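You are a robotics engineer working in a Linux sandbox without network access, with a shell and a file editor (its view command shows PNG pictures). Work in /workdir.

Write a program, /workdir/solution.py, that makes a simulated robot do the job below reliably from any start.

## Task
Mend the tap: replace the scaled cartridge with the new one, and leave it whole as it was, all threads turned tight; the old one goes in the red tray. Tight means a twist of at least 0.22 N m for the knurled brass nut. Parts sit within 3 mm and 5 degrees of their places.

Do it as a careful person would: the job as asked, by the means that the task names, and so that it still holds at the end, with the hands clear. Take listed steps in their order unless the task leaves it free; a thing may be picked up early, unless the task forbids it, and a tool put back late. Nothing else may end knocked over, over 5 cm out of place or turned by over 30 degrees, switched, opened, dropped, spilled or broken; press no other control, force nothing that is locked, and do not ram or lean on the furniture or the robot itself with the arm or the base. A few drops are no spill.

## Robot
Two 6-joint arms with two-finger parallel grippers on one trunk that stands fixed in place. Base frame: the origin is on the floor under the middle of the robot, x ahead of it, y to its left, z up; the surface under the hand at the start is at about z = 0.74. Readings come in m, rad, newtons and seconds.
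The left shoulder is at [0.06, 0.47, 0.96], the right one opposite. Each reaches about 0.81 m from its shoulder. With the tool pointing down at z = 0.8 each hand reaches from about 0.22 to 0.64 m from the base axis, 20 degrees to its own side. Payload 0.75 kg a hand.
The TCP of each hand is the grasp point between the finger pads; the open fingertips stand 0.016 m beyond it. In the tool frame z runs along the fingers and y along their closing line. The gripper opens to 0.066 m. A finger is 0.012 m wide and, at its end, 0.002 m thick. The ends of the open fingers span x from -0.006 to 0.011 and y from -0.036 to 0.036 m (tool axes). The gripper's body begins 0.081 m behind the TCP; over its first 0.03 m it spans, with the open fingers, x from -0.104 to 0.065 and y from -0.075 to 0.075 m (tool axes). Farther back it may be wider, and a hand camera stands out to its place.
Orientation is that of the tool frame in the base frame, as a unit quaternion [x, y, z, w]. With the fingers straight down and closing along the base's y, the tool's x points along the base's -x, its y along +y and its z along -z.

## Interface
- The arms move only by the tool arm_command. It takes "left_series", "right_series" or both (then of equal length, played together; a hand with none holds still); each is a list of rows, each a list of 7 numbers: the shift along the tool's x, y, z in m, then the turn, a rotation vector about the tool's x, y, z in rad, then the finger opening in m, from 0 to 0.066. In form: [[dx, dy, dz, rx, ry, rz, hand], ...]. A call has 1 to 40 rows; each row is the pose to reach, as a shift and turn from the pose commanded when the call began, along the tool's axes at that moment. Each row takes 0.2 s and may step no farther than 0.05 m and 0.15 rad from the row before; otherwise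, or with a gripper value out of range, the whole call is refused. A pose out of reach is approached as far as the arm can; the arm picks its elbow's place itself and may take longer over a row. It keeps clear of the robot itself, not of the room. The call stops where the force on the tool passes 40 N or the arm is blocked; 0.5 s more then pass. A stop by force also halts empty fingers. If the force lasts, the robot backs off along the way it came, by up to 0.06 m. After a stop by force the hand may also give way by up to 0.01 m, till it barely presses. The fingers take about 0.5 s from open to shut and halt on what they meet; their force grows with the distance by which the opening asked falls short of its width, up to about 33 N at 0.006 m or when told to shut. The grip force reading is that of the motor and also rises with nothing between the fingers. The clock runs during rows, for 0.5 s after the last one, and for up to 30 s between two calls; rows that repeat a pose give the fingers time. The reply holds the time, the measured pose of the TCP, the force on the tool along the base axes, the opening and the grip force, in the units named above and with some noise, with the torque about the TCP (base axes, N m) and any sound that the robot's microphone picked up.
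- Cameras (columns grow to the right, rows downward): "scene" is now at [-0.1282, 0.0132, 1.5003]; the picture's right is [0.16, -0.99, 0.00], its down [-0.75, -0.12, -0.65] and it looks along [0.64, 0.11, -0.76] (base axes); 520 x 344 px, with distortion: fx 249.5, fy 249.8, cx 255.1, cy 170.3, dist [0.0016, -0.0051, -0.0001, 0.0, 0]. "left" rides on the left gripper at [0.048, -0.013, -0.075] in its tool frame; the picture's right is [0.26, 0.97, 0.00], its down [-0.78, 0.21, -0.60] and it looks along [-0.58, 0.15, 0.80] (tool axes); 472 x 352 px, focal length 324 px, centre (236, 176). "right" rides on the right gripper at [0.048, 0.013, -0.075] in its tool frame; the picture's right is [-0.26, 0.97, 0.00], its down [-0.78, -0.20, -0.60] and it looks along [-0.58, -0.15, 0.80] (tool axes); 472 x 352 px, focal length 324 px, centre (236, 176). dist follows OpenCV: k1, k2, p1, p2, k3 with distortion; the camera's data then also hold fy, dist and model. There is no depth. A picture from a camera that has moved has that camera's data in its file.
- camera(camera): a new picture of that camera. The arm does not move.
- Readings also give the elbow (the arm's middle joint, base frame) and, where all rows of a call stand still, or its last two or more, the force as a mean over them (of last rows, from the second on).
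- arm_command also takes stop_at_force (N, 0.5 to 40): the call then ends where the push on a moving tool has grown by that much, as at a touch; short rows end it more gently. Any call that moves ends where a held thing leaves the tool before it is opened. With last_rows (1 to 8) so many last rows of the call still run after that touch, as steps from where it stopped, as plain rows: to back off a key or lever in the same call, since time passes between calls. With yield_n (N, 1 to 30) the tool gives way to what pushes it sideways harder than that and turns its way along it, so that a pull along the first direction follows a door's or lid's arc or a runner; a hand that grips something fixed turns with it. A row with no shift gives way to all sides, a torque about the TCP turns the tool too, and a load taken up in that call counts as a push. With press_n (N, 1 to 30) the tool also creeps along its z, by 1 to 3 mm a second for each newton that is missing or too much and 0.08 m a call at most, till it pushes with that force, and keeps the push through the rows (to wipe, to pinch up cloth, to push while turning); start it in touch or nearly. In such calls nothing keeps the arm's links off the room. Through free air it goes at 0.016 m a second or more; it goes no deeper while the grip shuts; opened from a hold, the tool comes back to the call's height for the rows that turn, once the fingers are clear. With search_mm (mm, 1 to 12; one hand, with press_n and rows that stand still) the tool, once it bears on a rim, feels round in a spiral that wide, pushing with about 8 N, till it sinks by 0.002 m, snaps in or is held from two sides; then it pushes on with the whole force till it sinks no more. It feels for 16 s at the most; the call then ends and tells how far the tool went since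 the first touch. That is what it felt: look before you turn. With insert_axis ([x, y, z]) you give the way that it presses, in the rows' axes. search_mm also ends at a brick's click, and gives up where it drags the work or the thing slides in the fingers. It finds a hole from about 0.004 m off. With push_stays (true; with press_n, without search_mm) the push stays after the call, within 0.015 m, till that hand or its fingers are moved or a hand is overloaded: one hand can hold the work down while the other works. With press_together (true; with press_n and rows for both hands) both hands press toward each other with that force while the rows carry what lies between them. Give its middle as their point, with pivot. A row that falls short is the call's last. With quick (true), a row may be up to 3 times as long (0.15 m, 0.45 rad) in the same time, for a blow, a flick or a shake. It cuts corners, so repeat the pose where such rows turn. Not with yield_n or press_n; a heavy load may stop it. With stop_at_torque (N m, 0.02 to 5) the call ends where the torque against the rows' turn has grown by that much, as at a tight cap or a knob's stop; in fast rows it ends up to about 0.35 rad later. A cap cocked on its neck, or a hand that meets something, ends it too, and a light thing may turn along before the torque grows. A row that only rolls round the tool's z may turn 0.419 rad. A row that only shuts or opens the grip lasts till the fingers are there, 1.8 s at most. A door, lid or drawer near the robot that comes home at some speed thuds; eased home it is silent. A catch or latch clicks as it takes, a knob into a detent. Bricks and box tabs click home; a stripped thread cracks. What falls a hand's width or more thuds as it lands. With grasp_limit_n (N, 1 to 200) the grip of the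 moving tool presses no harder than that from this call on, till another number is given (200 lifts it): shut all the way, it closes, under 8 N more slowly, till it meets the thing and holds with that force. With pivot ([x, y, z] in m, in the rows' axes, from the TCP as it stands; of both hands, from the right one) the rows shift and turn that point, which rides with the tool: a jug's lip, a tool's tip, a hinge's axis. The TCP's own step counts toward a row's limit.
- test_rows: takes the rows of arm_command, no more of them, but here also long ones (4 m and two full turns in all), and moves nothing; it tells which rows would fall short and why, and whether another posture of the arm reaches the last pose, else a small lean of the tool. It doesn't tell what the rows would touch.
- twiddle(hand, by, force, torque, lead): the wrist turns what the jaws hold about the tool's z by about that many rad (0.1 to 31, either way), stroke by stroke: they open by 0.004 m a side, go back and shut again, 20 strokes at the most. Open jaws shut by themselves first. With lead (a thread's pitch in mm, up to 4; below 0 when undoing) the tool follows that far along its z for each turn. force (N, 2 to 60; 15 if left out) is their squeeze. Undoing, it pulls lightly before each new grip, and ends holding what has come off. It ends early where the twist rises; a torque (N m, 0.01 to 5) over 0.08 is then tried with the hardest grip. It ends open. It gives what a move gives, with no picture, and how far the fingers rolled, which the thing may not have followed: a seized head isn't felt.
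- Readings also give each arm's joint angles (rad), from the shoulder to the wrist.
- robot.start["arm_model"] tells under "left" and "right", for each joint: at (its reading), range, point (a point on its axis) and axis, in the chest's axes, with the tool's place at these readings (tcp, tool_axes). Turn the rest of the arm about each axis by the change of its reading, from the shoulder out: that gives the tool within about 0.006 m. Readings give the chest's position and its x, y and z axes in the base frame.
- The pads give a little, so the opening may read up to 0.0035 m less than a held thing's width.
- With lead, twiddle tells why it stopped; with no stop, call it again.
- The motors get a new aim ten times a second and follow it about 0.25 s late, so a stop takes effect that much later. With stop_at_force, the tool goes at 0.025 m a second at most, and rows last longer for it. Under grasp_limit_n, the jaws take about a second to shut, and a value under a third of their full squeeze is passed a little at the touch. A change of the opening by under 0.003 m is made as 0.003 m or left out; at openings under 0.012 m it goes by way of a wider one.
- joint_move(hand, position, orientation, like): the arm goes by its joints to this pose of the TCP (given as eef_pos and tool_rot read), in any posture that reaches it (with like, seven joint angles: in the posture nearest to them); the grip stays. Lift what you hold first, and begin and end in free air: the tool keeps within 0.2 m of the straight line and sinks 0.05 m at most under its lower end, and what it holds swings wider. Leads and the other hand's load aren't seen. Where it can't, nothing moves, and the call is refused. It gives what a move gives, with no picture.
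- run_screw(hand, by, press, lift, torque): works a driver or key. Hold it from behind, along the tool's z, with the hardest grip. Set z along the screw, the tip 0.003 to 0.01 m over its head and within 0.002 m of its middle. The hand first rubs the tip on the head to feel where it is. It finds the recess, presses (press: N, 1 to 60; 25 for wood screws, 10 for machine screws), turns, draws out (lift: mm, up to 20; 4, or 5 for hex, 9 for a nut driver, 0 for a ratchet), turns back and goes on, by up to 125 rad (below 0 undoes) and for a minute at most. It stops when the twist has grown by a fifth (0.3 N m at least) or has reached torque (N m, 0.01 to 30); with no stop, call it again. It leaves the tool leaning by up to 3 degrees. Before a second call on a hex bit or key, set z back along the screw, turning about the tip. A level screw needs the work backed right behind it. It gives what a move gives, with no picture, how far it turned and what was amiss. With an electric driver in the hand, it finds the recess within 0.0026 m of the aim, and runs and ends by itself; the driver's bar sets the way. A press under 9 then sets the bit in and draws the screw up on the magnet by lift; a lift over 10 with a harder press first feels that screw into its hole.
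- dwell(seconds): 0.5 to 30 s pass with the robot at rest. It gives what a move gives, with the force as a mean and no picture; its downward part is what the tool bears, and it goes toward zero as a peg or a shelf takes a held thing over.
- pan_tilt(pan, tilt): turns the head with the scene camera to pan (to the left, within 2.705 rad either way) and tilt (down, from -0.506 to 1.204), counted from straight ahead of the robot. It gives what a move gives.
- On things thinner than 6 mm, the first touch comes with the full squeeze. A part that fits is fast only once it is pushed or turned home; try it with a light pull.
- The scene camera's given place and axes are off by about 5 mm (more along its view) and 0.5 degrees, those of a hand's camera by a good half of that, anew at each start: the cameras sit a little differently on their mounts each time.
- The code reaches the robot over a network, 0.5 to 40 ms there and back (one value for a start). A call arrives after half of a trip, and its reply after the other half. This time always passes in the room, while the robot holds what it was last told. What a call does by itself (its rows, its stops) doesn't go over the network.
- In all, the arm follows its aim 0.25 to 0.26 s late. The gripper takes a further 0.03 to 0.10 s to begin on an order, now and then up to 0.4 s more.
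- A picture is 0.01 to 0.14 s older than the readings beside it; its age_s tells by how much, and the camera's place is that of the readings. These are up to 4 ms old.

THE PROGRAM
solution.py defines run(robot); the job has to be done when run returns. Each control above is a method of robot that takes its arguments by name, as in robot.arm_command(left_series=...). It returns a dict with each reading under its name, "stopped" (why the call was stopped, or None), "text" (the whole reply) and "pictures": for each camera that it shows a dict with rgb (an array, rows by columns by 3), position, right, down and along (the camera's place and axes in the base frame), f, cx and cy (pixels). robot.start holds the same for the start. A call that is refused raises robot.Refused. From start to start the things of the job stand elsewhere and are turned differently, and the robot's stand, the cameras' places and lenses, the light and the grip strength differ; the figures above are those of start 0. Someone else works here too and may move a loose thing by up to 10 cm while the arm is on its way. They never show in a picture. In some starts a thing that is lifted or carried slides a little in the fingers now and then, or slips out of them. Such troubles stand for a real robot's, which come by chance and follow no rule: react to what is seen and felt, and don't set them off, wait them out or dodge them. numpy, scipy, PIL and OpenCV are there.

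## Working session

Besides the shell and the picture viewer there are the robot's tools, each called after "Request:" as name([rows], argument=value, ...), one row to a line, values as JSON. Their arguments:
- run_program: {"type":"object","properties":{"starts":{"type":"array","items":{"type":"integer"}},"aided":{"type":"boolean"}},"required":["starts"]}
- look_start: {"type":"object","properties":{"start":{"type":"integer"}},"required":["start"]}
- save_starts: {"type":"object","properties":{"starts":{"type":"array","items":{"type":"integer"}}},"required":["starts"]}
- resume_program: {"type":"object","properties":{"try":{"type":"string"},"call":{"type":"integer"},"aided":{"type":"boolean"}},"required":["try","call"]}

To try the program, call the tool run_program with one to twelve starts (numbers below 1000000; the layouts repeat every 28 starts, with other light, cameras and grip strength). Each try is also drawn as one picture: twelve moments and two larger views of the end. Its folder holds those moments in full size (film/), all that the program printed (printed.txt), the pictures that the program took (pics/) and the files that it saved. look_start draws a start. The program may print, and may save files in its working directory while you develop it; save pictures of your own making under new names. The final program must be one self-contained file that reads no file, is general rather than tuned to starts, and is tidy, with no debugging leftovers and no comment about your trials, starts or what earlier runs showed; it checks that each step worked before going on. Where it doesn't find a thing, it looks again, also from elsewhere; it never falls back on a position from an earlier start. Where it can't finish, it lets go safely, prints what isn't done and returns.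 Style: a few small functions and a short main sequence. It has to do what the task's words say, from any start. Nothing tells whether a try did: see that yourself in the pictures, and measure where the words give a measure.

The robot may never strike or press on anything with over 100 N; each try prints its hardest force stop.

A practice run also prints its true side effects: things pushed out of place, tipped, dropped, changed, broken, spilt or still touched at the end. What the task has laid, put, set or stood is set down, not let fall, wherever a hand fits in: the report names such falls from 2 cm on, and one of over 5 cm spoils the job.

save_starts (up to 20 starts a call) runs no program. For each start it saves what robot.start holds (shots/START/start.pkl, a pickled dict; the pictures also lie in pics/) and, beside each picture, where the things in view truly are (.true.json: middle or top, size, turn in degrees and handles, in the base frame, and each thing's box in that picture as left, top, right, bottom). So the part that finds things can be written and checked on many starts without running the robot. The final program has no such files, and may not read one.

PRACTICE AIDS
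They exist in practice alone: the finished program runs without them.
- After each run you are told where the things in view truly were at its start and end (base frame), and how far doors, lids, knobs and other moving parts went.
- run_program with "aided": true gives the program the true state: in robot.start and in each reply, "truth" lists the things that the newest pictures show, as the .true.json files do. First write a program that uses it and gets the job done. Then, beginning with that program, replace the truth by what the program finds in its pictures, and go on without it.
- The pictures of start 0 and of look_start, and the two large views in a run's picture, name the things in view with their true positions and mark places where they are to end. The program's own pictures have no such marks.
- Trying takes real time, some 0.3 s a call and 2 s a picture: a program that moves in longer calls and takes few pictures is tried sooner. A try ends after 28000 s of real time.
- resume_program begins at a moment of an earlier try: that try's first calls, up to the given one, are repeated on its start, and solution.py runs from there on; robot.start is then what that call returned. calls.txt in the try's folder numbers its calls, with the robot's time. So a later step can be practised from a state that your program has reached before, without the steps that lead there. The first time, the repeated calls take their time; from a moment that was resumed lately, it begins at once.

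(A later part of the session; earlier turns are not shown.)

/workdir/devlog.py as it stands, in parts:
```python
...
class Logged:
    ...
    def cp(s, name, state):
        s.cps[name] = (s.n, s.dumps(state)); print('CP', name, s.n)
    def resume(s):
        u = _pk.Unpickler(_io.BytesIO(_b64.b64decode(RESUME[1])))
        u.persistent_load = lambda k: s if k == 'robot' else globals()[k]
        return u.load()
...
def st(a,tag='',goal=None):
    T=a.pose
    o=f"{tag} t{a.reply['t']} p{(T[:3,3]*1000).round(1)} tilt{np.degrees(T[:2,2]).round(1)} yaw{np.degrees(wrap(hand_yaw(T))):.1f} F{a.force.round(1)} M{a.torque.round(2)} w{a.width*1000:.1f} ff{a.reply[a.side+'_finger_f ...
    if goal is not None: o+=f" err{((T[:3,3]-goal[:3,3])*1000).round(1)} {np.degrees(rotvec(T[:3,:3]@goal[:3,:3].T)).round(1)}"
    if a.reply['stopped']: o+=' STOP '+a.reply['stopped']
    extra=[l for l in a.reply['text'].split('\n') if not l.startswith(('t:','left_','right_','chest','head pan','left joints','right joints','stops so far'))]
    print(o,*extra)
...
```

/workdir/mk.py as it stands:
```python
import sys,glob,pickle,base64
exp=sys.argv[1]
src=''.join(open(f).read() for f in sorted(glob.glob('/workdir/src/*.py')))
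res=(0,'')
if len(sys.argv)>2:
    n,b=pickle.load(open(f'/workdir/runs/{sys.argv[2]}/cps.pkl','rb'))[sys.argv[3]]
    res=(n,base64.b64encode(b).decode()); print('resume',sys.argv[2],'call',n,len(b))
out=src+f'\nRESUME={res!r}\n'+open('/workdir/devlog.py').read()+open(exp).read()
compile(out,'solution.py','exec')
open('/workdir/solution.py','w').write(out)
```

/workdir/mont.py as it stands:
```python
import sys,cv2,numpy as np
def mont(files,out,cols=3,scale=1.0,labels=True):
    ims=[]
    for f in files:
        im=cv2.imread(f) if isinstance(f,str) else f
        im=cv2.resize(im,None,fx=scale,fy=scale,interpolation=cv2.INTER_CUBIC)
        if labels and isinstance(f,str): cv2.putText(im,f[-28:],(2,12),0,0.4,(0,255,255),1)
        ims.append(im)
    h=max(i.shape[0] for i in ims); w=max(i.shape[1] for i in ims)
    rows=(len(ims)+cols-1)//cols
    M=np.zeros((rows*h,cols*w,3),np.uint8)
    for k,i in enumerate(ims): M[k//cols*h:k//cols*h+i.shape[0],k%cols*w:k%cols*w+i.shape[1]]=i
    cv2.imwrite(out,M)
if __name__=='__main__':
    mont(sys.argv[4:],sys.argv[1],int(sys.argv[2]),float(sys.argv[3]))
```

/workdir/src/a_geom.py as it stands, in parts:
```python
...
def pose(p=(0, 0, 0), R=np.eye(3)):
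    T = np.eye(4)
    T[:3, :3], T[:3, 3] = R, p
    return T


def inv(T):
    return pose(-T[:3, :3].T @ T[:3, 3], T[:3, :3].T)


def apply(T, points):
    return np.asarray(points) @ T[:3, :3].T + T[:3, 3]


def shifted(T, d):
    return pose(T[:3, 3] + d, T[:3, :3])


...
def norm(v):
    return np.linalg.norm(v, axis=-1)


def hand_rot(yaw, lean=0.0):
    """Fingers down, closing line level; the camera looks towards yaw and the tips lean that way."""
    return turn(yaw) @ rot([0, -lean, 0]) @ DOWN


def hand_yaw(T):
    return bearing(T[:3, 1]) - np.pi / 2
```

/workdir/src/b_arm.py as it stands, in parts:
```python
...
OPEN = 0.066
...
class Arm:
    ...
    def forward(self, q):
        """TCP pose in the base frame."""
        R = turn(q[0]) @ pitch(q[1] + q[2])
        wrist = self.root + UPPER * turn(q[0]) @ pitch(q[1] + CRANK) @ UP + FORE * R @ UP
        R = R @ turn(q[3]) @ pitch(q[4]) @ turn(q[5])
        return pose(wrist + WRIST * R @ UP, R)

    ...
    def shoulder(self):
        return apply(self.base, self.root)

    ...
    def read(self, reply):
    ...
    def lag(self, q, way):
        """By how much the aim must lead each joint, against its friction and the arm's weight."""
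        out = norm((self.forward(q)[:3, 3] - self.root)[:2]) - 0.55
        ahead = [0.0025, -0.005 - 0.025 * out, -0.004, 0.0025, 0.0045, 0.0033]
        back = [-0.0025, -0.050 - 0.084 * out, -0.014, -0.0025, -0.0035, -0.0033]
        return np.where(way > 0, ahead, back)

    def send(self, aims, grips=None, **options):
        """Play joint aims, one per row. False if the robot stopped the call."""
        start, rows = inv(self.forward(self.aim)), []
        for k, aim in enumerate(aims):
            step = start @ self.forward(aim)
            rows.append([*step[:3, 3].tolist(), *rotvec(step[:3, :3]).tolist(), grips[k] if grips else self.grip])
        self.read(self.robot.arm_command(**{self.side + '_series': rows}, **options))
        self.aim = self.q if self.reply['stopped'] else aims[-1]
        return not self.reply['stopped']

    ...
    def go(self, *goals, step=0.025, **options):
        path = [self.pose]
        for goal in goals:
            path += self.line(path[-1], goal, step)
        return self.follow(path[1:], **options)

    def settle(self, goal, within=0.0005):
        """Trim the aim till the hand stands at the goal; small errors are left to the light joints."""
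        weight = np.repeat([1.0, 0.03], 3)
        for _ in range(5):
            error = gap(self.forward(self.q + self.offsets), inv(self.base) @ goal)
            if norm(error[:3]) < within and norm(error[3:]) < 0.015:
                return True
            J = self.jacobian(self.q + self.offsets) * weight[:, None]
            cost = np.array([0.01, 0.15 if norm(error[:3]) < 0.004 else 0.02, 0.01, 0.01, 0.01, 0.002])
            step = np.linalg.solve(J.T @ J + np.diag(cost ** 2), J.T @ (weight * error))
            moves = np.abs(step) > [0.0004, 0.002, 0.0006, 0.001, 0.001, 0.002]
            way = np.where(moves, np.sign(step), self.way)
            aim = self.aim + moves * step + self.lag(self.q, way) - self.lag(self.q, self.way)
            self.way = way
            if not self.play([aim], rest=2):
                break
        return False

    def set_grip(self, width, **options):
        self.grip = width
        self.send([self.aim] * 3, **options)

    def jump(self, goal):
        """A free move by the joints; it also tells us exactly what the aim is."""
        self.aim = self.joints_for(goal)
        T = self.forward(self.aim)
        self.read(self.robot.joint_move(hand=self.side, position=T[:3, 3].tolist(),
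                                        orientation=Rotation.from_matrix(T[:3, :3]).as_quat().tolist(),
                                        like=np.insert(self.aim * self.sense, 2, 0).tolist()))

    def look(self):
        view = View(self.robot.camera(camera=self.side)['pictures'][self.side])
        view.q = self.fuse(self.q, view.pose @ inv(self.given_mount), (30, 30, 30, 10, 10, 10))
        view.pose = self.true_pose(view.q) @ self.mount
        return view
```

```bash
cd /workdir && head -5 runs/012_start0/printed.txt; ls runs/012_start0/pics; python3 mont.py v/a.png 3 1.0 $(ls runs/012_start0/pics/*.png | grep -v 000_)
```

```text
down t61.2 p[  0.1  -0.8 133.6] tilt[-0.  -0.2] yaw0.2 F[ 1.6 -3.4  4.2] M[0.25 0.16 0.01] w66.1 ff0.1 err[ 0.1 -0.8  1.6] [-0.2  0.   0.2]
shut t62.5 p[  0.3  -0.4 132.5] tilt[ 0.1 -0.3] yaw0.2 F[  9.9 -13.2  13.7] M[0.37 0.26 0.  ] w46.8 ff33.6 err[ 0.3 -0.4  0.5] [-0.3 -0.1  0.2]
CP lever_held 52
pull t63.6 p[  0.2  -0.6 132.8] tilt[-0.2  0.1] yaw0.2 F[-12.   14.6  -4.9] M[-0.68 -0.17  0.13] w46.8 ff32.8 err[ 0.2 -0.6 -3.2] [0.1 0.2 0.2]
pull t64.7 p[  0.3  -0.4 132.7] tilt[-0.1  0.2] yaw0.2 F[  3.6  -3.8 -11.1] M[-0.6  -0.17  0.12] w46.8 ff33.1 err[ 0.3 -0.4 -7.3] [0.2 0.1 0.2]
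060_left.json
060_left.png
062_left.json
062_left.png
065_left.json
065_left.png
078_left.json
078_left.png
079_scene.json
079_scene.png
081_left.json
081_left.png
```

View /workdir/v/a.png

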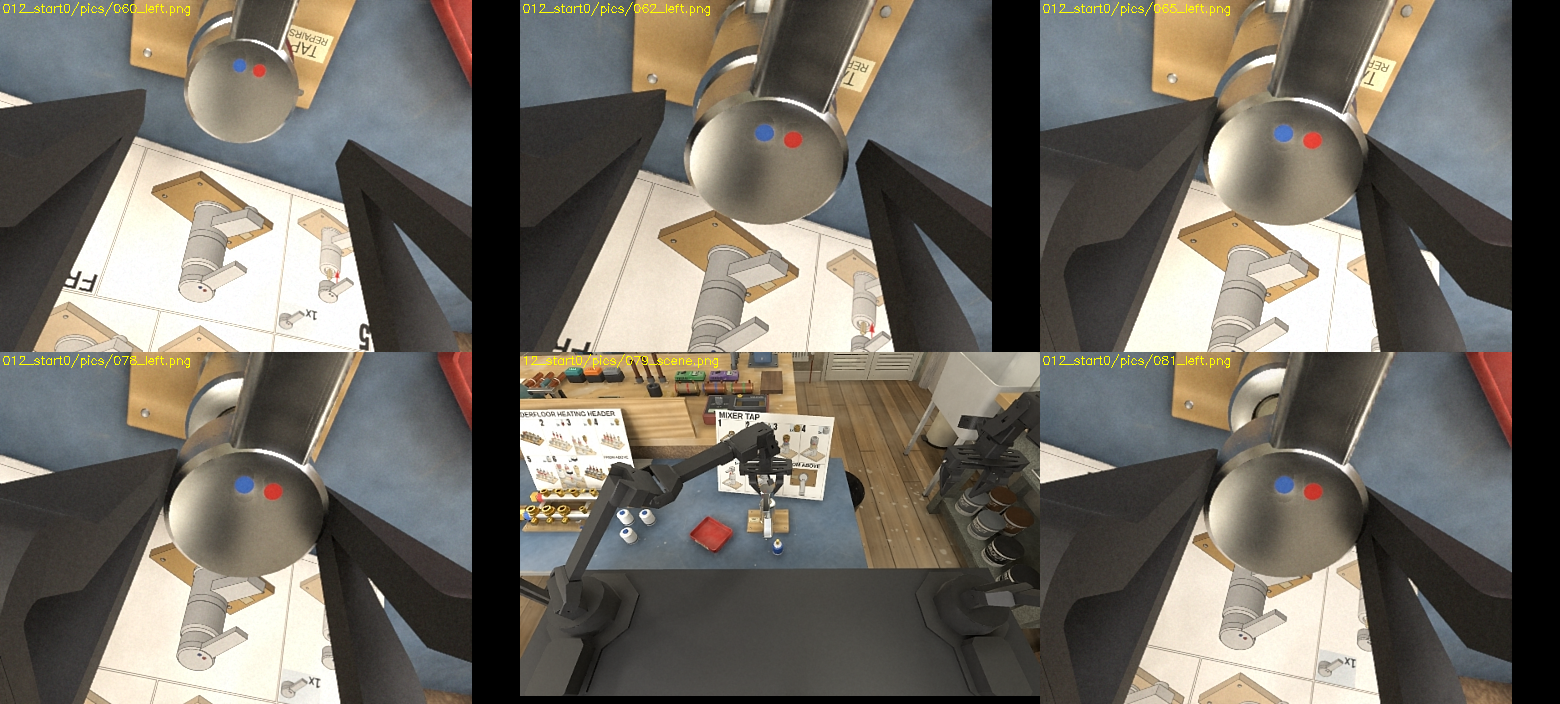

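View /workdir/runs/012_start0/film.png

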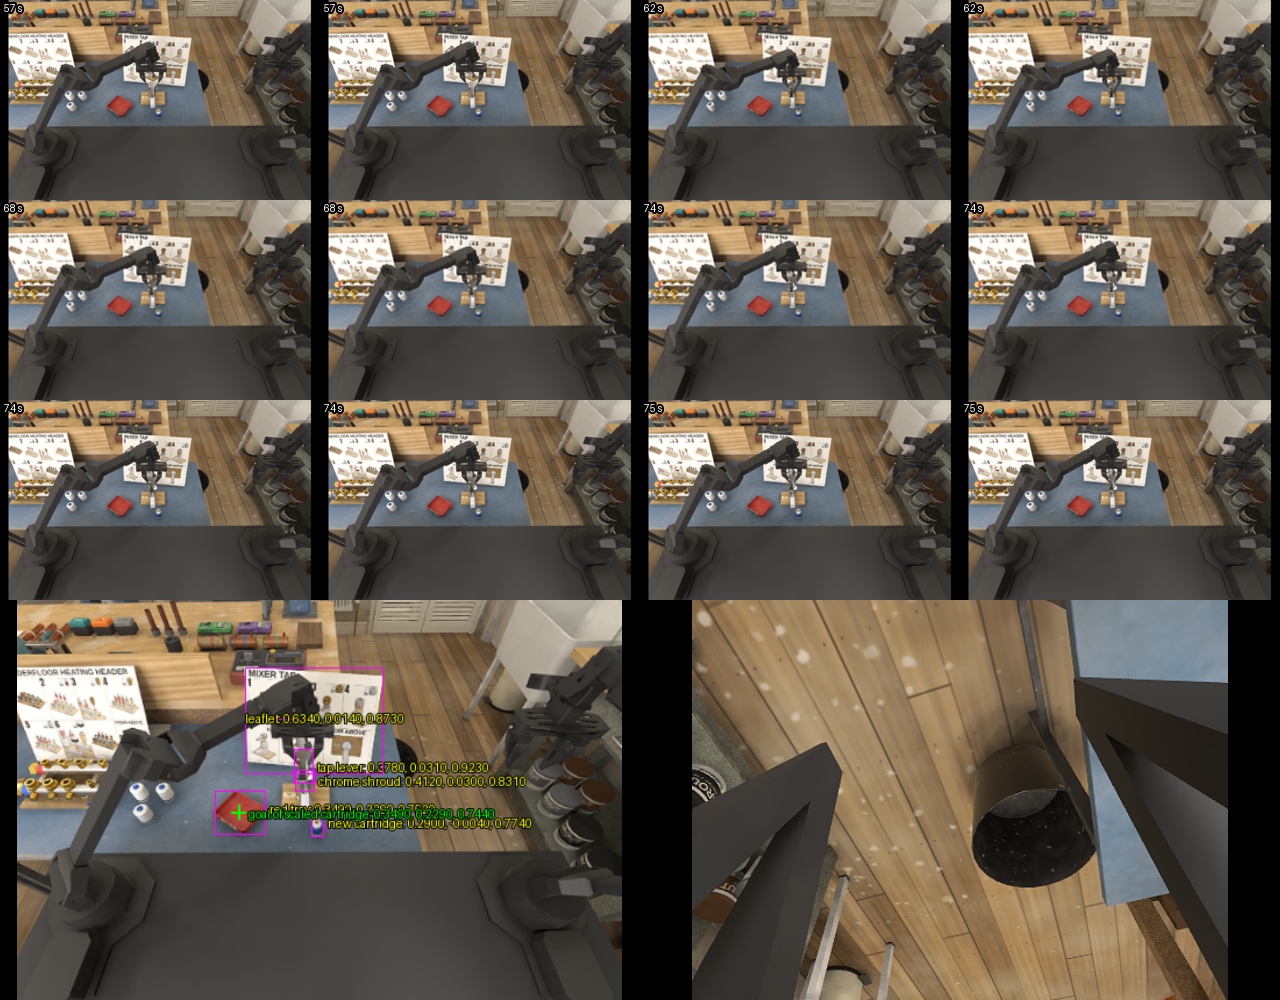

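```bash
cd /workdir && cat > exp2.py <<'EOF'
def tr(a):
    print('   ',[(t['name'],(apply(inv(TAP),t['centre'])*1000).round().tolist(),t['yaw'],t['tilt'],t['size']) for t in a.reply['truth'] if 'centre' in t and t['name'] not in('leaflet','red tray','valve head')])
TAP=pose([0.412,0.03,0.74])
def main(robot):
    arms=robot.resume(); a=min(arms,key=lambda a:norm(a.shoulder[:2]))
    R=hand_rot(0); R2=hand_rot(-np.pi/2)
    G=pose([0.06,0.15,0.04],R2)
    a.go(pose([0,0,0.19],R),pose([0.06,0.15,0.17],R2),G); st(a,'over',G)
    G=pose([0.06,0.15,0.005],R2)
    a.go(G,step=0.004,stop_at_force=6); st(a,'touch',G); a.look()
    a.set_grip(OPEN); st(a,'open'); a.look()
    a.go(pose([0.06,0.15,0.10],R2)); st(a,'up'); a.look()
    a.go(pose([0.06,0.15,0.18],R2),pose([0,0,0.18],R)); st(a,'tap'); a.look(); tr(a)
    robot.cp('lever_down',arms)
    G=pose([0,0,0.10],R); a.go(G,step=0.012); st(a,'down',G); a.look()
    a.set_grip(0.0); st(a,'shut',G); a.look()
    robot.cp('shroud_held',arms)
    for z in np.arange(0.104,0.13,0.004):
        G=pose([0,0,z],R); a.go(G,rest=2); st(a,'pull',G)
        if a.force[2]<-18: break
    a.look(); a.go(G); tr(a)
EOF
python3 mk.py exp2.py 012_start0 lever_off
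```

```text
resume 012_start0 call 63 8561
```

Request:
resume_program(try="012_start0", call=63, aided=true)

```text
start 0: the program ran to its end; ended at 100 s after 22 calls; force stops 0; side effects: monobloc shroud is still touched; picture: runs/013_start0/film.png
truly, at the start (base frame, m): new cartridge middle [0.29, -0.004, 0.774], turned 75.0 degrees; chrome shroud middle [0.412, 0.03, 0.831], turned -90.0 degrees; tap lever middle [0.378, 0.03, 0.866], turned -90.0 degrees; red tray top [0.349, 0.229, 0.744], turned -123.0 degrees; red tray middle [0.349, 0.229, 0.752], turned -123.0 degrees; leaflet middle [0.634, 0.014, 0.873], turned -97.0 degrees
truly, at the end (base frame, m): new cartridge middle [0.29, -0.004, 0.774], turned 75.0 degrees; knurled brass nut middle [0.412, 0.03, 0.828], turned -90.0 degrees; chrome shroud middle [0.413, 0.029, 0.854], turned -90.0 degrees; tap lever middle [0.474, 0.213, 0.752], turned 180.0 degrees; scaled cartridge middle [0.411, 0.03, 0.834], turned -90.0 degrees; red tray top [0.349, 0.229, 0.744], turned -123.0 degrees; leaflet middle [0.634, 0.014, 0.873], turned -97.0 degrees; red tray middle [0.349, 0.229, 0.752], turned -123.0 degrees
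 as the tool got stopped in row 8 (left hand): the force on the tool changed by as much as was asked; the commanded pose now lies on the row's line, as far along as the tool got
open t82.4 p[ 61.6 148.5  18.5] tilt[ 0.2 -0.3] yaw-90.3 F[ 0.  -1.1 -0.3] M[-0.05 -0.1   0.01] w65.8 ff0.0
up t84.1 p[ 63.2 149.5 110.1] tilt[ 1.1 -0.5] yaw-89.9 F[-0.7 -0.  -7.6] M[-0.19 -0.24  0.05] w65.8 ff0.1
tap t88.1 p[  0.5  -0.9 192.6] tilt[ 1.2 -0.9] yaw0.1 F[-14.   19.   -4.4] M[-0.19 -0.21  0.  ] w65.8 ff0.0
    [('new cartridge', [-122.0, -34.0, 34.0], 75.0, 0, [0.035, 0.038, 0.068]), ('chrome shroud', [0.0, 0.0, 91.0], -90.0, 0, [0.052, 0.052, 0.041]), ('tap lever', [62.0, 183.0, 12.0], 180.0, 0, [0.048, 0.116, 0.025]), ('scaled cartridge', [-1.0, 0.0, 94.0], -90.0, 0, [0.035, 0.038, 0.068])]
CP lever_down 72
down t90.4 p[  0.9  -4.3 114.3] tilt[ 1.2 -0.9] yaw-0.0 F[ 2.3 -1.5  3.7] M[ 0.27  0.18 -0.01] w65.8 ff0.0 err[ 0.9 -4.3 14.3] [-0.9 -1.2 -0. ]
shut t91.7 p[  1.9  -0.9 112.8] tilt[ 1.1 -0.3] yaw0.2 F[ 4.3 -4.6 12.9] M[ 0.38  0.14 -0.05] w51.2 ff32.9 err[ 1.9 -0.9 12.8] [-0.3 -1.1  0.2]
CP shroud_held 76
pull t92.8 p[  1.8  -0.8 112.9] tilt[ 1.  -0.4] yaw0.1 F[-13.4  15.7   0.1] M[-0.18 -0.28  0.  ] w51.2 ff32.7 err[ 1.8 -0.8  8.9] [-0.4 -1.   0.1]
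pull t94.0 p[  1.7  -0.8 113. ] tilt[ 0.7 -0.2] yaw0.2 F[-13.4  17.1  -7. ] M[-0.49 -0.34 -0.02] w51.2 ff33.2 err[ 1.7 -0.8  5. ] [-0.2 -0.7  0.2]
pull t95.1 p[  1.7  -0.8 113.1] tilt[ 0.6 -0.1] yaw0.2 F[-12.9  15.2  -9.3] M[-0.45 -0.4   0.  ] w51.2 ff33.4 err[ 1.7 -0.8  1.1] [-0.1 -0.6  0.2]
pull t96.2 p[  2.3  -1.5 125.9] tilt[ 0.7 -0.4] yaw0.2 F[-0.8  0.8 -6.4] M[-0.1  -0.24 -0.01] w51.2 ff33.5 err[ 2.3 -1.5  9.9] [-0.4 -0.7  0.2] heard: pop
pull t97.3 p[  2.2  -1.4 125.7] tilt[ 0.7 -0.4] yaw0.2 F[ 5.7 -7.9  2.7] M[0.24 0.23 0.01] w51.2 ff32.9 err[ 2.2 -1.4  5.7] [-0.4 -0.7  0.2]
pull t98.4 p[  1.    0.2 127.1] tilt[0.4 0.2] yaw0.1 F[-1.2  1.8 -1.5] M[-0.13 -0.04  0.03] w51.2 ff32.7 err[1.  0.2 3.1] [ 0.2 -0.4  0.1]
pull t99.5 p[  0.9   0.6 135.6] tilt[ 0.6 -0.2] yaw0.2 F[ 2.2 -3.7 -5.9] M[-0.24 -0.2   0.01] w51.2 ff32.7 err[0.9 0.6 7.6] [-0.2 -0.6  0.2]
    [('new cartridge', [-122.0, -34.0, 34.0], 75.0, 0, [0.035, 0.038, 0.068]), ('knurled brass nut', [0.0, 0.0, 88.0], -90.0, 0, [0.046, 0.046, 0.031]), ('chrome shroud', [1.0, -1.0, 114.0], -90.0, 1, [0.052, 0.052, 0.041]), ('tap lever', [62.0, 183.0, 12.0], 180.0, 0, [0.048, 0.116, 0.025]), ('scaled cartridge', [-1.0, 0.0, 94.0], -90.0, 0, [0.035, 0.038, 0.068])]
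```

```bash
cd /workdir && head -4 runs/013_start0/printed.txt; python3 mont.py v/a.png 4 0.85 $(ls runs/013_start0/pics/*.png | grep -v 000_)
```

```text
over t78.6 p[ 61.3 149.3  40.2] tilt[ 0.3 -0. ] yaw-90.1 F[ 2.3 -1.4  2.4] M[0.13 0.29 0.03] w46.8 ff32.5 err[ 1.3 -0.7  0.2] [-0.  -0.3 -0.1]
touch t80.7 p[ 61.9 148.9  18.5] tilt[ 0.3 -0.2] yaw-90.1 F[0.3 0.  4.1] M[-0.04 -0.08 -0.01] w46.8 ff33.1 err[ 1.9 -1.1 13.5] [-0.2 -0.3 -0.2] STOP stopped in row 8 (left hand): the force on the tool changed by as much as was asked; the commanded pose now lies on the row's line, as far along as the tool got stopped in row 8 (left hand): the force on the tool changed by as much as was asked; the commanded pose now lies on the row's line, as far along as the tool got
open t82.4 p[ 61.6 148.5  18.5] tilt[ 0.2 -0.3] yaw-90.3 F[ 0.  -1.1 -0.3] M[-0.05 -0.1   0.01] w65.8 ff0.0
up t84.1 p[ 63.2 149.5 110.1] tilt[ 1.1 -0.5] yaw-89.9 F[-0.7 -0.  -7.6] M[-0.19 -0.24  0.05] w65.8 ff0.1
```

View /workdir/v/a.png

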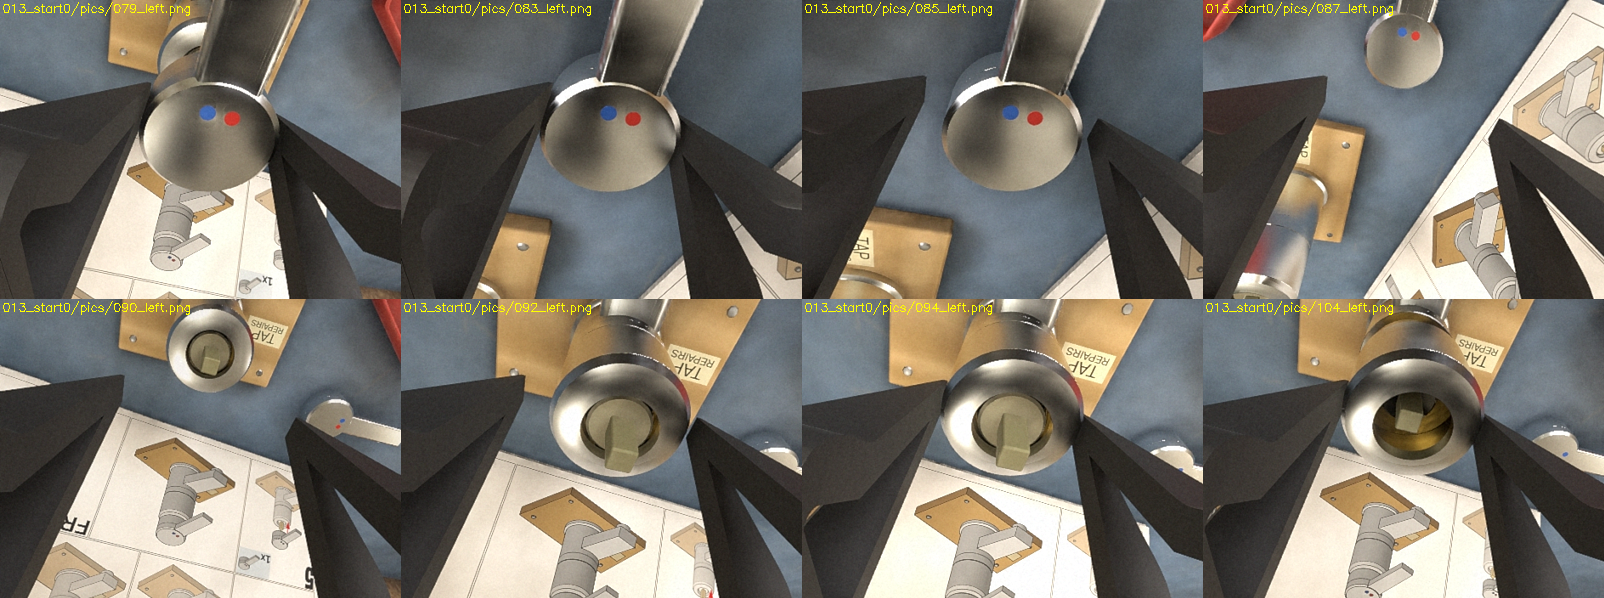

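```bash
cd /workdir && python3 - <<'EOF'
s=open('/workdir/src/b_arm.py').read()
i=s.index('    def settle('); j=s.index('    def set_grip(')
s=s[:i]+s[j:]
i=s.index('    def jump('); j=s.index('    def look(')
s=s[:i]+'''    def jump(self, aim):
        """A free move by the joints; it also tells us exactly what the aim is."""
        self.aim, T = aim, self.forward(aim)
        self.read(self.robot.joint_move(hand=self.side, position=T[:3, 3].tolist(),
                                        orientation=Rotation.from_matrix(T[:3, :3]).as_quat().tolist(),
                                        like=np.insert(aim * self.sense, 2, 0).tolist()))

    def sync(self):
        """Aim at where the hand is, after the robot has moved the aim by itself."""
        self.jump(self.q + (self.lag(self.q, 1) + self.lag(self.q, -1)) / 2)

'''+s[j:]
s=s.replace("self.aim = self.q if self.reply['stopped'] else aims[-1]","self.aim = self.q + self.lag(self.q, self.way) if self.reply['stopped'] else aims[-1]")
open('/workdir/src/b_arm.py','w').write(s)
EOF
cat >> devlog.py <<'EOF'
TAP=[pose([0.412,0.03,0.74])]
def tr(a):
    print('   ',[(t['name'],(apply(inv(TAP[0]),t['centre'])*1000).round().tolist(),t['yaw'],t['tilt']) for t in a.reply.get('truth',[]) if 'centre' in t and any(k in t['name'] for k in ('cartridge','nut','lever','shroud'))])
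EOF
cat > exp2.py <<'EOF'
def main(robot):
    arms=robot.resume(); a=min(arms,key=lambda a:norm(a.shoulder[:2]))
    R=hand_rot(0); R2=hand_rot(-np.pi/2)
    a.sync(); st(a,'sync')
    G=pose([0,0,0.185],R); a.go(G,step=0.01); st(a,'pulled',G); a.look()
    G=pose([-0.14,0.085,0.06],R)
    a.go(pose([-0.14,0.085,0.185],R),G); st(a,'over',G); a.look()
    G=shifted(G,[0,0,-0.04])
    a.go(G,step=0.004,stop_at_force=6); st(a,'touch',G); a.look()
    a.set_grip(OPEN); st(a,'open'); a.sync(); st(a,'sync')
    G=shifted(G,[0,0,0.1]); a.go(G); st(a,'up',G); a.look()
    a.go(shifted(G,[0,0,0.06]),pose([0,0,0.18],R)); st(a,'tap'); a.look(); tr(a)
    G=pose([0,0,0.097],R); a.go(G,step=0.012); st(a,'down',G); a.look()
    robot.cp('at_nut',arms)
    for k in range(6):
        a.read(robot.twiddle(hand=a.side,by=-3.14,force=33,lead=-1.5)); st(a,'tw'); a.look(); a.read(robot.dwell(seconds=0.5)); tr(a)
        robot.cp(f'tw{k}',arms)
        if a.width<0.048: break
EOF
python3 mk.py exp2.py 013_start0 shroud_held
```

```text
resume 013_start0 call 76 8964
```

Request:
resume_program(try="013_start0", call=76, aided=true)

```text
start 0: the program ran to its end; ended at 227 s after 21 calls; force stops 0; side effects: monobloc nut is still touched; picture: runs/014_start0/film.png
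truly, at the start (base frame, m): new cartridge middle [0.29, -0.004, 0.774], turned 75.0 degrees; chrome shroud middle [0.412, 0.03, 0.831], turned -90.0 degrees; tap lever middle [0.378, 0.03, 0.866], turned -90.0 degrees; red tray top [0.349, 0.229, 0.744], turned -123.0 degrees; red tray middle [0.349, 0.229, 0.752], turned -123.0 degrees; leaflet middle [0.634, 0.014, 0.873], turned -97.0 degrees
truly, at the end (base frame, m): new cartridge middle [0.29, -0.004, 0.774], turned 75.0 degrees; knurled brass nut middle [0.412, 0.03, 0.829], turned 14.0 degrees; chrome shroud middle [0.27, 0.113, 0.761], turned -90.0 degrees; tap lever middle [0.473, 0.213, 0.752], turned -180.0 degrees; scaled cartridge middle [0.411, 0.03, 0.834], turned -90.0 degrees; red tray top [0.349, 0.229, 0.744], turned -123.0 degrees; leaflet middle [0.634, 0.014, 0.873], turned -97.0 degrees; red tray middle [0.349, 0.229, 0.752], turned -123.0 degrees
t94.4 p[ -1.1  -0.6 185.1] tilt[-0. -0.] yaw-0.3 F[-14.3  18.4  -4.4] M[-0.25 -0.16 -0.06] w51.0 ff32.6 err[-1.1 -0.6  0.1] [-0.   0.  -0.3] heard: pop
over t97.7 p[-140.2   82.6   61. ] tilt[ 0.  -0.2] yaw-0.1 F[ 1.6 -1.3  4.3] M[0.21 0.18 0.05] w51.0 ff33.4 err[-0.2 -2.4  1. ] [-0.2 -0.  -0.1]
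touch t99.8 p[-140.2   81.2   43.7] tilt[-0.  -0.5] yaw-0.1 F[-0.3  1.1  2.5] M[-0.39 -0.19 -0.06] w51.0 ff32.4 err[-0.2 -3.8 23.7] [-0.5  0.  -0.1] STOP stopped in row 7 (left hand): the force on the tool changed by as much as was asked; the commanded pose now lies on the row's line, as far along as the tool got stopped in row 7 (left hand): the force on the tool changed by as much as was asked; the commanded pose now lies on the row's line, as far along as the tool got
open t100.9 p[-140.2   81.2   43.7] tilt[-0.  -0.5] yaw-0.1 F[-0.5 -0.1 -0.7] M[-0.11 -0.16 -0.02] w66.1 ff0.0
sync t101.6 p[-140.    81.    43.9] tilt[ 0.  -0.5] yaw-0.1 F[ 0.8 -0.3 -0.2] M[0.2  0.2  0.01] w66.1 ff0.1
up t103.1 p[-140.4   84.5  118.4] tilt[-0.1  0.3] yaw0.0 F[ 1.3  0.3 -7.8] M[-0.27 -0.08  0.05] w66.1 ff0.1 err[-0.4 -0.5 -1.6] [0.3 0.1 0. ]
tap t105.9 p[  0.8   0.5 180.1] tilt[0.  0.1] yaw-0.1 F[-14.9  17.1  -3.8] M[-0.2  -0.23  0.02] w66.1 ff0.1
    [('new cartridge', [-122.0, -34.0, 34.0], 75.0, 0), ('knurled brass nut', [0.0, 0.0, 88.0], -90.0, 0), ('chrome shroud', [-142.0, 83.0, 21.0], -90.0, 0), ('tap lever', [61.0, 183.0, 12.0], -180.0, 0)]
down t108.0 p[ 1.2 -0.5 98.5] tilt[ 0.2 -0. ] yaw-0.3 F[ 2.4 -2.5  3.4] M[ 0.2   0.21 -0.01] w66.1 ff0.1 err[ 1.2 -0.5  1.5] [-0.  -0.2 -0.3]
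CP at_nut 91
tw t173.0 p[  1.2  -2.  105.1] tilt[-1.1  0. ] yaw85.0 F[ 6.9 -8.2  0.7] M[-0.04  0.07  0.02] w66.1 ff0.0 fingers rolled: -1.798 strokes: 5
    [('new cartridge', [-122.0, -34.0, 34.0], 75.0, 0), ('knurled brass nut', [0.0, 0.0, 89.0], 13.0, 0), ('chrome shroud', [-142.0, 83.0, 21.0], -90.0, 0), ('tap lever', [61.0, 183.0, 12.0], -180.0, 0), ('scaled cartridge', [-1.0, 0.0, 94.0], -90.0, 0)]
CP tw0 94
tw t225.6 p[  3.3  -3.  108.7] tilt[-1.6 -0.5] yaw122.6 F[-9.1 10.6 -2. ] M[-0.2  -0.39 -0.06] w45.9 ff33.2 STOP the arm has no room for the strokes fingers rolled: -0.052 strokes: 3 stopped: the arm has no room for the strokes
    [('new cartridge', [-122.0, -34.0, 34.0], 75.0, 0), ('knurled brass nut', [0.0, 0.0, 89.0], 14.0, 0), ('chrome shroud', [-142.0, 83.0, 21.0], -90.0, 0), ('tap lever', [61.0, 183.0, 12.0], -180.0, 0), ('scaled cartridge', [-1.0, 0.0, 94.0], -90.0, 0)]
CP tw1 97
```

```bash
cd /workdir && python3 - <<'EOF'
s=open('/workdir/src/b_arm.py').read()
s=s.replace('''    def set_grip(''','''    def roll(self, angle, step=0.3, **options):
        """Turn the hand about its own axis, clockwise as seen from above."""
        angles = np.linspace(0, angle, int(abs(angle) / step) + 2)[1:]
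        rows = [[0, 0, 0, 0, 0, float(a), self.grip] for a in angles]
        self.read(self.robot.arm_command(**{self.side + '_series': rows + rows[-1:]}, **options))
        self.aim = np.r_[self.aim[:5], self.q[5] if self.reply['stopped'] else self.aim[5] + angle]
        return not self.reply['stopped']

    def set_grip(''')
open('/workdir/src/b_arm.py','w').write(s)
s=open('/workdir/devlog.py').read()
s=s.replace("    if a.reply['stopped']: o+=' STOP '+a.reply['stopped']\n","")
open('/workdir/devlog.py','w').write(s)
EOF
cat > exp2.py <<'EOF'
def main(robot):
    arms=robot.resume(); a=min(arms,key=lambda a:norm(a.shoulder[:2]))
    z=0.097
    for k in range(4):
        a.roll(2.6-a.q[5]); st(a,'back')
        G=pose([0,0,z],hand_rot(hand_yaw(a.pose))); a.go(G); st(a,'cen',G)
        a.set_grip(0); st(a,'shut'); a.look()
        for j in range(5):
            a.roll(-1.04,0.2); st(a,'roll'); tr(a)
        z0=a.pose[2,3]; G=pose([0,0,z0+0.012],a.pose[:3,:3]); a.go(G,step=0.004); st(a,'pull',G); tr(a)
        robot.cp(f'stroke{k}',arms)
        if a.pose[2,3]>z0+0.006: break
        a.go(shifted(G,[0,0,-0.012])); a.set_grip(0.06)
EOF
python3 mk.py exp2.py 014_start0 at_nut
```

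```text
resume 014_start0 call 91 8770
```

Request:
resume_program(try="014_start0", call=91, aided=true)

```text
start 0: the program ran to its end; ended at 184 s after 46 calls; force stops 0; side effects: monobloc nut is still touched; picture: runs/015_start0/film.png
truly, at the start (base frame, m): new cartridge middle [0.29, -0.004, 0.774], turned 75.0 degrees; chrome shroud middle [0.412, 0.03, 0.831], turned -90.0 degrees; tap lever middle [0.378, 0.03, 0.866], turned -90.0 degrees; red tray top [0.349, 0.229, 0.744], turned -123.0 degrees; red tray middle [0.349, 0.229, 0.752], turned -123.0 degrees; leaflet middle [0.634, 0.014, 0.873], turned -97.0 degrees
truly, at the end (base frame, m): new cartridge middle [0.29, -0.004, 0.774], turned 75.0 degrees; knurled brass nut middle [0.411, 0.032, 0.841], turned 9.0 degrees; chrome shroud middle [0.27, 0.113, 0.761], turned -90.0 degrees; tap lever middle [0.473, 0.213, 0.752], turned -180.0 degrees; scaled cartridge middle [0.411, 0.03, 0.834], turned -90.0 degrees; red tray top [0.349, 0.229, 0.744], turned -123.0 degrees; leaflet middle [0.634, 0.014, 0.873], turned -97.0 degrees; red tray middle [0.349, 0.229, 0.752], turned -123.0 degrees; valve head middle [0.417, 0.47, 0.767], turned -90.0 degrees
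18  0.02] w59.6 ff0.0
cen t171.2 p[ 1.5 -0.7 98.6] tilt[ 0.1 -0.2] yaw158.1 F[ 12.1 -16.   -1.5] M[0.24 0.17 0.04] w59.6 ff0.0 err[ 1.5 -0.7  1.6] [-0.2 -0.1 -0.1]
shut t172.5 p[ 1.3 -0.5 97.7] tilt[ 0.2 -0.2] yaw158.1 F[ 3.7 -7.4  0.1] M[-0.16 -0.13  0.01] w45.6 ff33.0
roll t174.5 p[ 1.2 -0.3 97.9] tilt[ 0.3 -0.3] yaw-142.8 F[-0.3 -0.9  0.4] M[-0.13 -0.1  -0.02] w45.6 ff32.9
    [('new cartridge', [-122.0, -34.0, 34.0], 75.0, 0), ('knurled brass nut', [0.0, 0.0, 92.0], 131.0, 0), ('chrome shroud', [-142.0, 83.0, 21.0], -90.0, 0), ('tap lever', [61.0, 183.0, 12.0], -180.0, 0), ('scaled cartridge', [-1.0, 0.0, 94.0], -90.0, 0)]
roll t176.4 p[ 1.1 -0.5 98.1] tilt[ 0.3 -0.3] yaw-83.3 F[ 2.6 -4.2  0.2] M[-0.02 -0.24 -0.07] w45.6 ff32.5
    [('new cartridge', [-122.0, -34.0, 34.0], 75.0, 0), ('knurled brass nut', [0.0, 0.0, 92.0], -170.0, 0), ('chrome shroud', [-142.0, 83.0, 21.0], -90.0, 0), ('tap lever', [61.0, 183.0, 12.0], -180.0, 0), ('scaled cartridge', [-1.0, 0.0, 94.0], -90.0, 0)]
roll t178.3 p[ 0.8 -0.7 98.6] tilt[ 0.4 -0.3] yaw-24.0 F[ 1.8 -4.4  0.7] M[ 0.11 -0.44 -0.11] w45.6 ff32.8
    [('new cartridge', [-122.0, -34.0, 34.0], 75.0, 0), ('knurled brass nut', [0.0, 0.0, 93.0], -111.0, 0), ('chrome shroud', [-142.0, 83.0, 21.0], -90.0, 0), ('tap lever', [61.0, 183.0, 12.0], -180.0, 0), ('scaled cartridge', [-1.0, 0.0, 94.0], -90.0, 0)]
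roll t180.2 p[ 0.9 -0.4 98.7] tilt[ 0.3 -0.3] yaw35.8 F[  9.9 -11.9   0. ] M[ 0.   -0.08 -0.06] w45.6 ff32.7
    [('new cartridge', [-122.0, -34.0, 34.0], 75.0, 0), ('knurled brass nut', [0.0, 0.0, 93.0], -51.0, 0), ('chrome shroud', [-142.0, 83.0, 21.0], -90.0, 0), ('tap lever', [61.0, 183.0, 12.0], -180.0, 0), ('scaled cartridge', [-1.0, 0.0, 94.0], -90.0, 0)]
roll t182.1 p[ 0.9 -0.4 99. ] tilt[ 0.2 -0.4] yaw95.5 F[ 4.  -7.3  0.6] M[ 0.03 -0.06 -0.07] w45.6 ff32.5
    [('new cartridge', [-122.0, -34.0, 34.0], 75.0, 0), ('knurled brass nut', [0.0, 0.0, 93.0], 9.0, 1), ('chrome shroud', [-142.0, 83.0, 21.0], -90.0, 0), ('tap lever', [61.0, 183.0, 12.0], -180.0, 0), ('scaled cartridge', [-1.0, 0.0, 94.0], -90.0, 0)]
pull t183.6 p[  0.4   1.4 106.5] tilt[0.1 0.1] yaw95.5 F[ 0.4 -0.8 -8.1] M[-0.23 -0.11  0.01] w45.6 ff32.7 err[ 0.4  1.4 -4.5] [0.5 0.1 0. ]
    [('new cartridge', [-122.0, -34.0, 34.0], 75.0, 0), ('knurled brass nut', [-1.0, 2.0, 101.0], 9.0, 1), ('chrome shroud', [-142.0, 83.0, 21.0], -90.0, 0), ('tap lever', [61.0, 183.0, 12.0], -180.0, 0), ('scaled cartridge', [-1.0, 0.0, 94.0], -90.0, 0)]
CP stroke3 137
```

```bash
cd /workdir && cat runs/015_start0/printed.txt | sed -e "s/('new cartridge[^)]*), //; s/('chrome shroud[^)]*), //; s/('tap lever[^)]*)//"
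```

```text
back t111.1 p[ 0.5  0.3 94.8] tilt[0.1 0. ] yaw157.6 F[-8.   9.6  0.5] M[-0.14 -0.05  0.03] w66.1 ff0.1
cen t112.1 p[ 0.2 -0.1 97. ] tilt[-0. -0.] yaw157.6 F[ 4.9 -7.7 -4.3] M[ 0.07 -0.05  0.06] w66.1 ff0.1 err[ 0.2 -0.1 -0. ] [-0.  0. -0.]
shut t113.4 p[ 0.1 -0.3 97.5] tilt[-0.1 -0.1] yaw157.6 F[-7.1  8.1 -5.9] M[-0.24 -0.25  0.03] w45.4 ff33.4
roll t115.3 p[ 0.2 -1.2 97.8] tilt[ 0.  -0.2] yaw-143.2 F[ 4.1 -5.5 -0.6] M[ 0.54  0.48 -0.09] w45.4 ff33.3
    [('knurled brass nut', [0.0, 0.0, 89.0], -31.0, 0), , ('scaled cartridge', [-1.0, 0.0, 94.0], -90.0, 0)]
roll t117.2 p[ 0.9 -1.5 98.2] tilt[ 0.1 -0.4] yaw-83.4 F[ 11.1 -12.8  -5.7] M[ 0.13  0.42 -0.05] w45.4 ff32.8
    [('knurled brass nut', [0.0, 0.0, 89.0], 29.0, 0), , ('scaled cartridge', [-1.0, 0.0, 94.0], -90.0, 0)]
roll t119.1 p[ 1.6 -0.8 98.3] tilt[ 0.3 -0.2] yaw-24.1 F[ 4.8 -6.3  0.8] M[ 0.14 -0.27 -0.01] w45.4 ff33.1
    [('knurled brass nut', [0.0, 0.0, 89.0], 88.0, 0), , ('scaled cartridge', [-1.0, 0.0, 94.0], -90.0, 0)]
roll t121.0 p[ 1.3 -0.2 98.7] tilt[ 0.2 -0.1] yaw35.3 F[-11.1  12.3 -10.8] M[-0.16 -0.37 -0.08] w45.4 ff32.4
    [('knurled brass nut', [0.0, 0.0, 89.0], 148.0, 0), , ('scaled cartridge', [-1.0, 0.0, 94.0], -90.0, 0)]
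roll t123.0 p[ 0.8  0.  98.9] tilt[-0.  -0.2] yaw95.2 F[-6.1  4.9 -3.7] M[-0.31 -0.42 -0.05] w45.4 ff33.2
    [('knurled brass nut', [0.0, 0.0, 90.0], -153.0, 0), , ('scaled cartridge', [-1.0, 0.0, 94.0], -90.0, 0)]
pull t124.5 p[ 0.6  0.6 99.8] tilt[-0.2 -0. ] yaw95.2 F[ -2.6   3.3 -23.1] M[-0.28 -0.28  0.01] w45.6 ff32.5 err[  0.6   0.6 -11.1] [ 0.1  0.2 -0. ]
    [('knurled brass nut', [0.0, 0.0, 90.0], -152.0, 0), , ('scaled cartridge', [-1.0, 0.0, 94.0], -90.0, 0)]
CP stroke0 101
back t130.8 p[ 0.6 -0.6 98.4] tilt[ 0.3 -0.3] yaw157.9 F[ 6.3 -7.3 -4. ] M[-0.06 -0.13  0.01] w59.4 ff0.1
cen t131.7 p[ 0.4 -0.3 98. ] tilt[ 0.2 -0.2] yaw157.7 F[-9.2 12.1 -0.3] M[-0.18 -0.08 -0.05] w59.4 ff0.0 err[ 0.4 -0.3  1. ] [-0.2 -0.2 -0.1]
shut t133.0 p[ 0.3 -0.5 98. ] tilt[ 0.2 -0.3] yaw157.8 F[-10.6  14.1   1.1] M[-0.3  -0.03 -0.05] w45.9 ff33.5
roll t134.9 p[ 0.4 -1.1 97.9] tilt[0.3 0. ] yaw-142.6 F[-2.5  3.5  3.2] M[ 0.42  0.32 -0.07] w45.9 ff33.1
    [('knurled brass nut', [0.0, 0.0, 90.0], -93.0, 0), , ('scaled cartridge', [-1.0, 0.0, 94.0], -90.0, 0)]
roll t136.9 p[ 0.9 -1.6 98. ] tilt[ 0.4 -0. ] yaw-83.4 F[-1.1  1.8  5.1] M[ 0.16  0.49 -0.06] w45.9 ff32.7
    [('knurled brass nut', [0.0, 0.0, 90.0], -35.0, 0), , ('scaled cartridge', [-1.0, 0.0, 94.0], -90.0, 0)]
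roll t138.8 p[ 1.5 -1.3 98.2] tilt[0.3 0.1] yaw-23.7 F[-10.9  15.2  -0.1] M[-0.25 -0.26 -0.08] w45.6 ff31.9
    [('knurled brass nut', [0.0, 0.0, 90.0], 24.0, 0), , ('scaled cartridge', [-1.0, 0.0, 94.0], -90.0, 0)]
roll t140.7 p[ 1.4 -0.4 98.2] tilt[0.2 0.2] yaw36.0 F[  9.1 -10.7  10.9] M[ 0.52  0.33 -0.1 ] w45.6 ff31.8
    [('knurled brass nut', [0.0, 0.0, 90.0], 84.0, 0), , ('scaled cartridge', [-1.0, 0.0, 94.0], -90.0, 0)]
roll t142.6 p[ 1.  -0.2 98.2] tilt[0.3 0.2] yaw95.4 F[ 9.7 -9.9 11.8] M[ 0.35  0.37 -0.07] w45.6 ff32.1
    [('knurled brass nut', [0.0, 0.0, 91.0], 143.0, 0), , ('scaled cartridge', [-1.0, 0.0, 94.0], -90.0, 0)]
pull t144.1 p[  0.8   0.6 100.5] tilt[0.  0.5] yaw95.5 F[  8.5  -9.9 -18.2] M[0.07 0.2  0.  ] w45.6 ff31.7 err[ 0.8  0.6 -9.7] [0.3 0.2 0.1]
    [('knurled brass nut', [0.0, 0.0, 91.0], 142.0, 0), , ('scaled cartridge', [-1.0, 0.0, 94.0], -90.0, 0)]
CP stroke1 113
back t150.7 p[  0.6  -0.4 100. ] tilt[0.6 0. ] yaw157.5 F[ 6.8 -7.9 -4.2] M[0.02 0.07 0.02] w59.6 ff0.1
cen t151.6 p[ 0.1 -0.3 96.8] tilt[-0.   0.1] yaw157.5 F[-12.7  14.9   0.4] M[-0.21 -0.26 -0.01] w59.6 ff0.0 err[ 0.1 -0.3 -0.2] [ 0.1  0.  -0. ]
shut t152.9 p[-0.2 -0.4 96.6] tilt[-0.2 -0. ] yaw157.5 F[-2.6  1.4  2.7] M[ 0.38  0.05 -0.01] w46.2 ff32.5
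roll t154.8 p[ 0.1 -1.6 97. ] tilt[-0.2  0.1] yaw-143.6 F[-7.9  9.4  3.1] M[-0.1  -0.18 -0.08] w46.2 ff33.2
    [('knurled brass nut', [0.0, 0.0, 91.0], -160.0, 0), , ('scaled cartridge', [-1.0, 0.0, 94.0], -90.0, 0)]
roll t156.7 p[ 1.1 -2.2 97. ] tilt[-0.1 -0.2] yaw-83.8 F[  7.9 -10.4   7.8] M[ 0.22  0.41 -0.02] w45.9 ff33.4
    [('knurled brass nut', [0.0, 0.0, 91.0], -100.0, 0), , ('scaled cartridge', [-1.0, 0.0, 94.0], -90.0, 0)]
roll t158.6 p[ 2.3 -1.2 97.2] tilt[ 0.1 -0.2] yaw-24.0 F[ 3.9 -4.6  4.2] M[ 0.24  0.08 -0.06] w45.9 ff33.5
    [('knurled brass nut', [0.0, 0.0, 91.0], -40.0, 0), , ('scaled cartridge', [-1.0, 0.0, 94.0], -90.0, 0)]
roll t160.6 p[ 2.  -0.1 97.5] tilt[0. 0.] yaw35.4 F[  9.3 -11.9  10.4] M[ 0.48  0.22 -0.09] w45.9 ff33.1
    [('knurled brass nut', [0.0, 0.0, 92.0], 19.0, 0), , ('scaled cartridge', [-1.0, 0.0, 94.0], -90.0, 0)]
roll t162.5 p[ 1.   0.2 97.5] tilt[-0.2  0.1] yaw94.9 F[-2.3  1.8 11.1] M[-0.13 -0.27 -0.09] w45.9 ff32.6
    [('knurled brass nut', [0.0, 0.0, 92.0], 78.0, 0), , ('scaled cartridge', [-1.0, 0.0, 94.0], -90.0, 0)]
pull t164.0 p[  0.5   1.2 101.6] tilt[-0.5  0.6] yaw94.9 F[ -6.8   7.3 -19.7] M[-0.27 -0.4  -0.02] w45.6 ff31.5 err[ 0.5  1.2 -7.8] [0.5 0.3 0. ]
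    [('knurled brass nut', [0.0, 0.0, 92.0], 73.0, 0), , ('scaled cartridge', [-1.0, 0.0, 94.0], -90.0, 0)]
CP stroke2 125
back t170.3 p[-0.2 -1.2 98.7] tilt[-0. -0.] yaw158.2 F[ 0.1  0.1 -4.6] M[-0.21 -0.18  0.02] w59.6 ff0.0
cen t171.2 p[ 1.5 -0.7 98.6] tilt[ 0.1 -0.2] yaw158.1 F[ 12.1 -16.   -1.5] M[0.24 0.17 0.04] w59.6 ff0.0 err[ 1.5 -0.7  1.6] [-0.2 -0.1 -0.1]
shut t172.5 p[ 1.3 -0.5 97.7] tilt[ 0.2 -0.2] yaw158.1 F[ 3.7 -7.4  0.1] M[-0.16 -0.13  0.01] w45.6 ff33.0
roll t174.5 p[ 1.2 -0.3 97.9] tilt[ 0.3 -0.3] yaw-142.8 F[-0.3 -0.9  0.4] M[-0.13 -0.1  -0.02] w45.6 ff32.9
    [('knurled brass nut', [0.0, 0.0, 92.0], 131.0, 0), , ('scaled cartridge', [-1.0, 0.0, 94.0], -90.0, 0)]
roll t176.4 p[ 1.1 -0.5 98.1] tilt[ 0.3 -0.3] yaw-83.3 F[ 2.6 -4.2  0.2] M[-0.02 -0.24 -0.07] w45.6 ff32.5
    [('knurled brass nut', [0.0, 0.0, 92.0], -170.0, 0), , ('scaled cartridge', [-1.0, 0.0, 94.0], -90.0, 0)]
roll t178.3 p[ 0.8 -0.7 98.6] tilt[ 0.4 -0.3] yaw-24.0 F[ 1.8 -4.4  0.7] M[ 0.11 -0.44 -0.11] w45.6 ff32.8
    [('knurled brass nut', [0.0, 0.0, 93.0], -111.0, 0), , ('scaled cartridge', [-1.0, 0.0, 94.0], -90.0, 0)]
roll t180.2 p[ 0.9 -0.4 98.7] tilt[ 0.3 -0.3] yaw35.8 F[  9.9 -11.9   0. ] M[ 0.   -0.08 -0.06] w45.6 ff32.7
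    [('knurled brass nut', [0.0, 0.0, 93.0], -51.0, 0), , ('scaled cartridge', [-1.0, 0.0, 94.0], -90.0, 0)]
roll t182.1 p[ 0.9 -0.4 99. ] tilt[ 0.2 -0.4] yaw95.5 F[ 4.  -7.3  0.6] M[ 0.03 -0.06 -0.07] w45.6 ff32.5
    [('knurled brass nut', [0.0, 0.0, 93.0], 9.0, 1), , ('scaled cartridge', [-1.0, 0.0, 94.0], -90.0, 0)]
pull t183.6 p[  0.4   1.4 106.5] tilt[0.1 0.1] yaw95.5 F[ 0.4 -0.8 -8.1] M[-0.23 -0.11  0.01] w45.6 ff32.7 err[ 0.4  1.4 -4.5] [0.5 0.1 0. ]
    [('knurled brass nut', [-1.0, 2.0, 101.0], 9.0, 1), , ('scaled cartridge', [-1.0, 0.0, 94.0], -90.0, 0)]
CP stroke3 137
```

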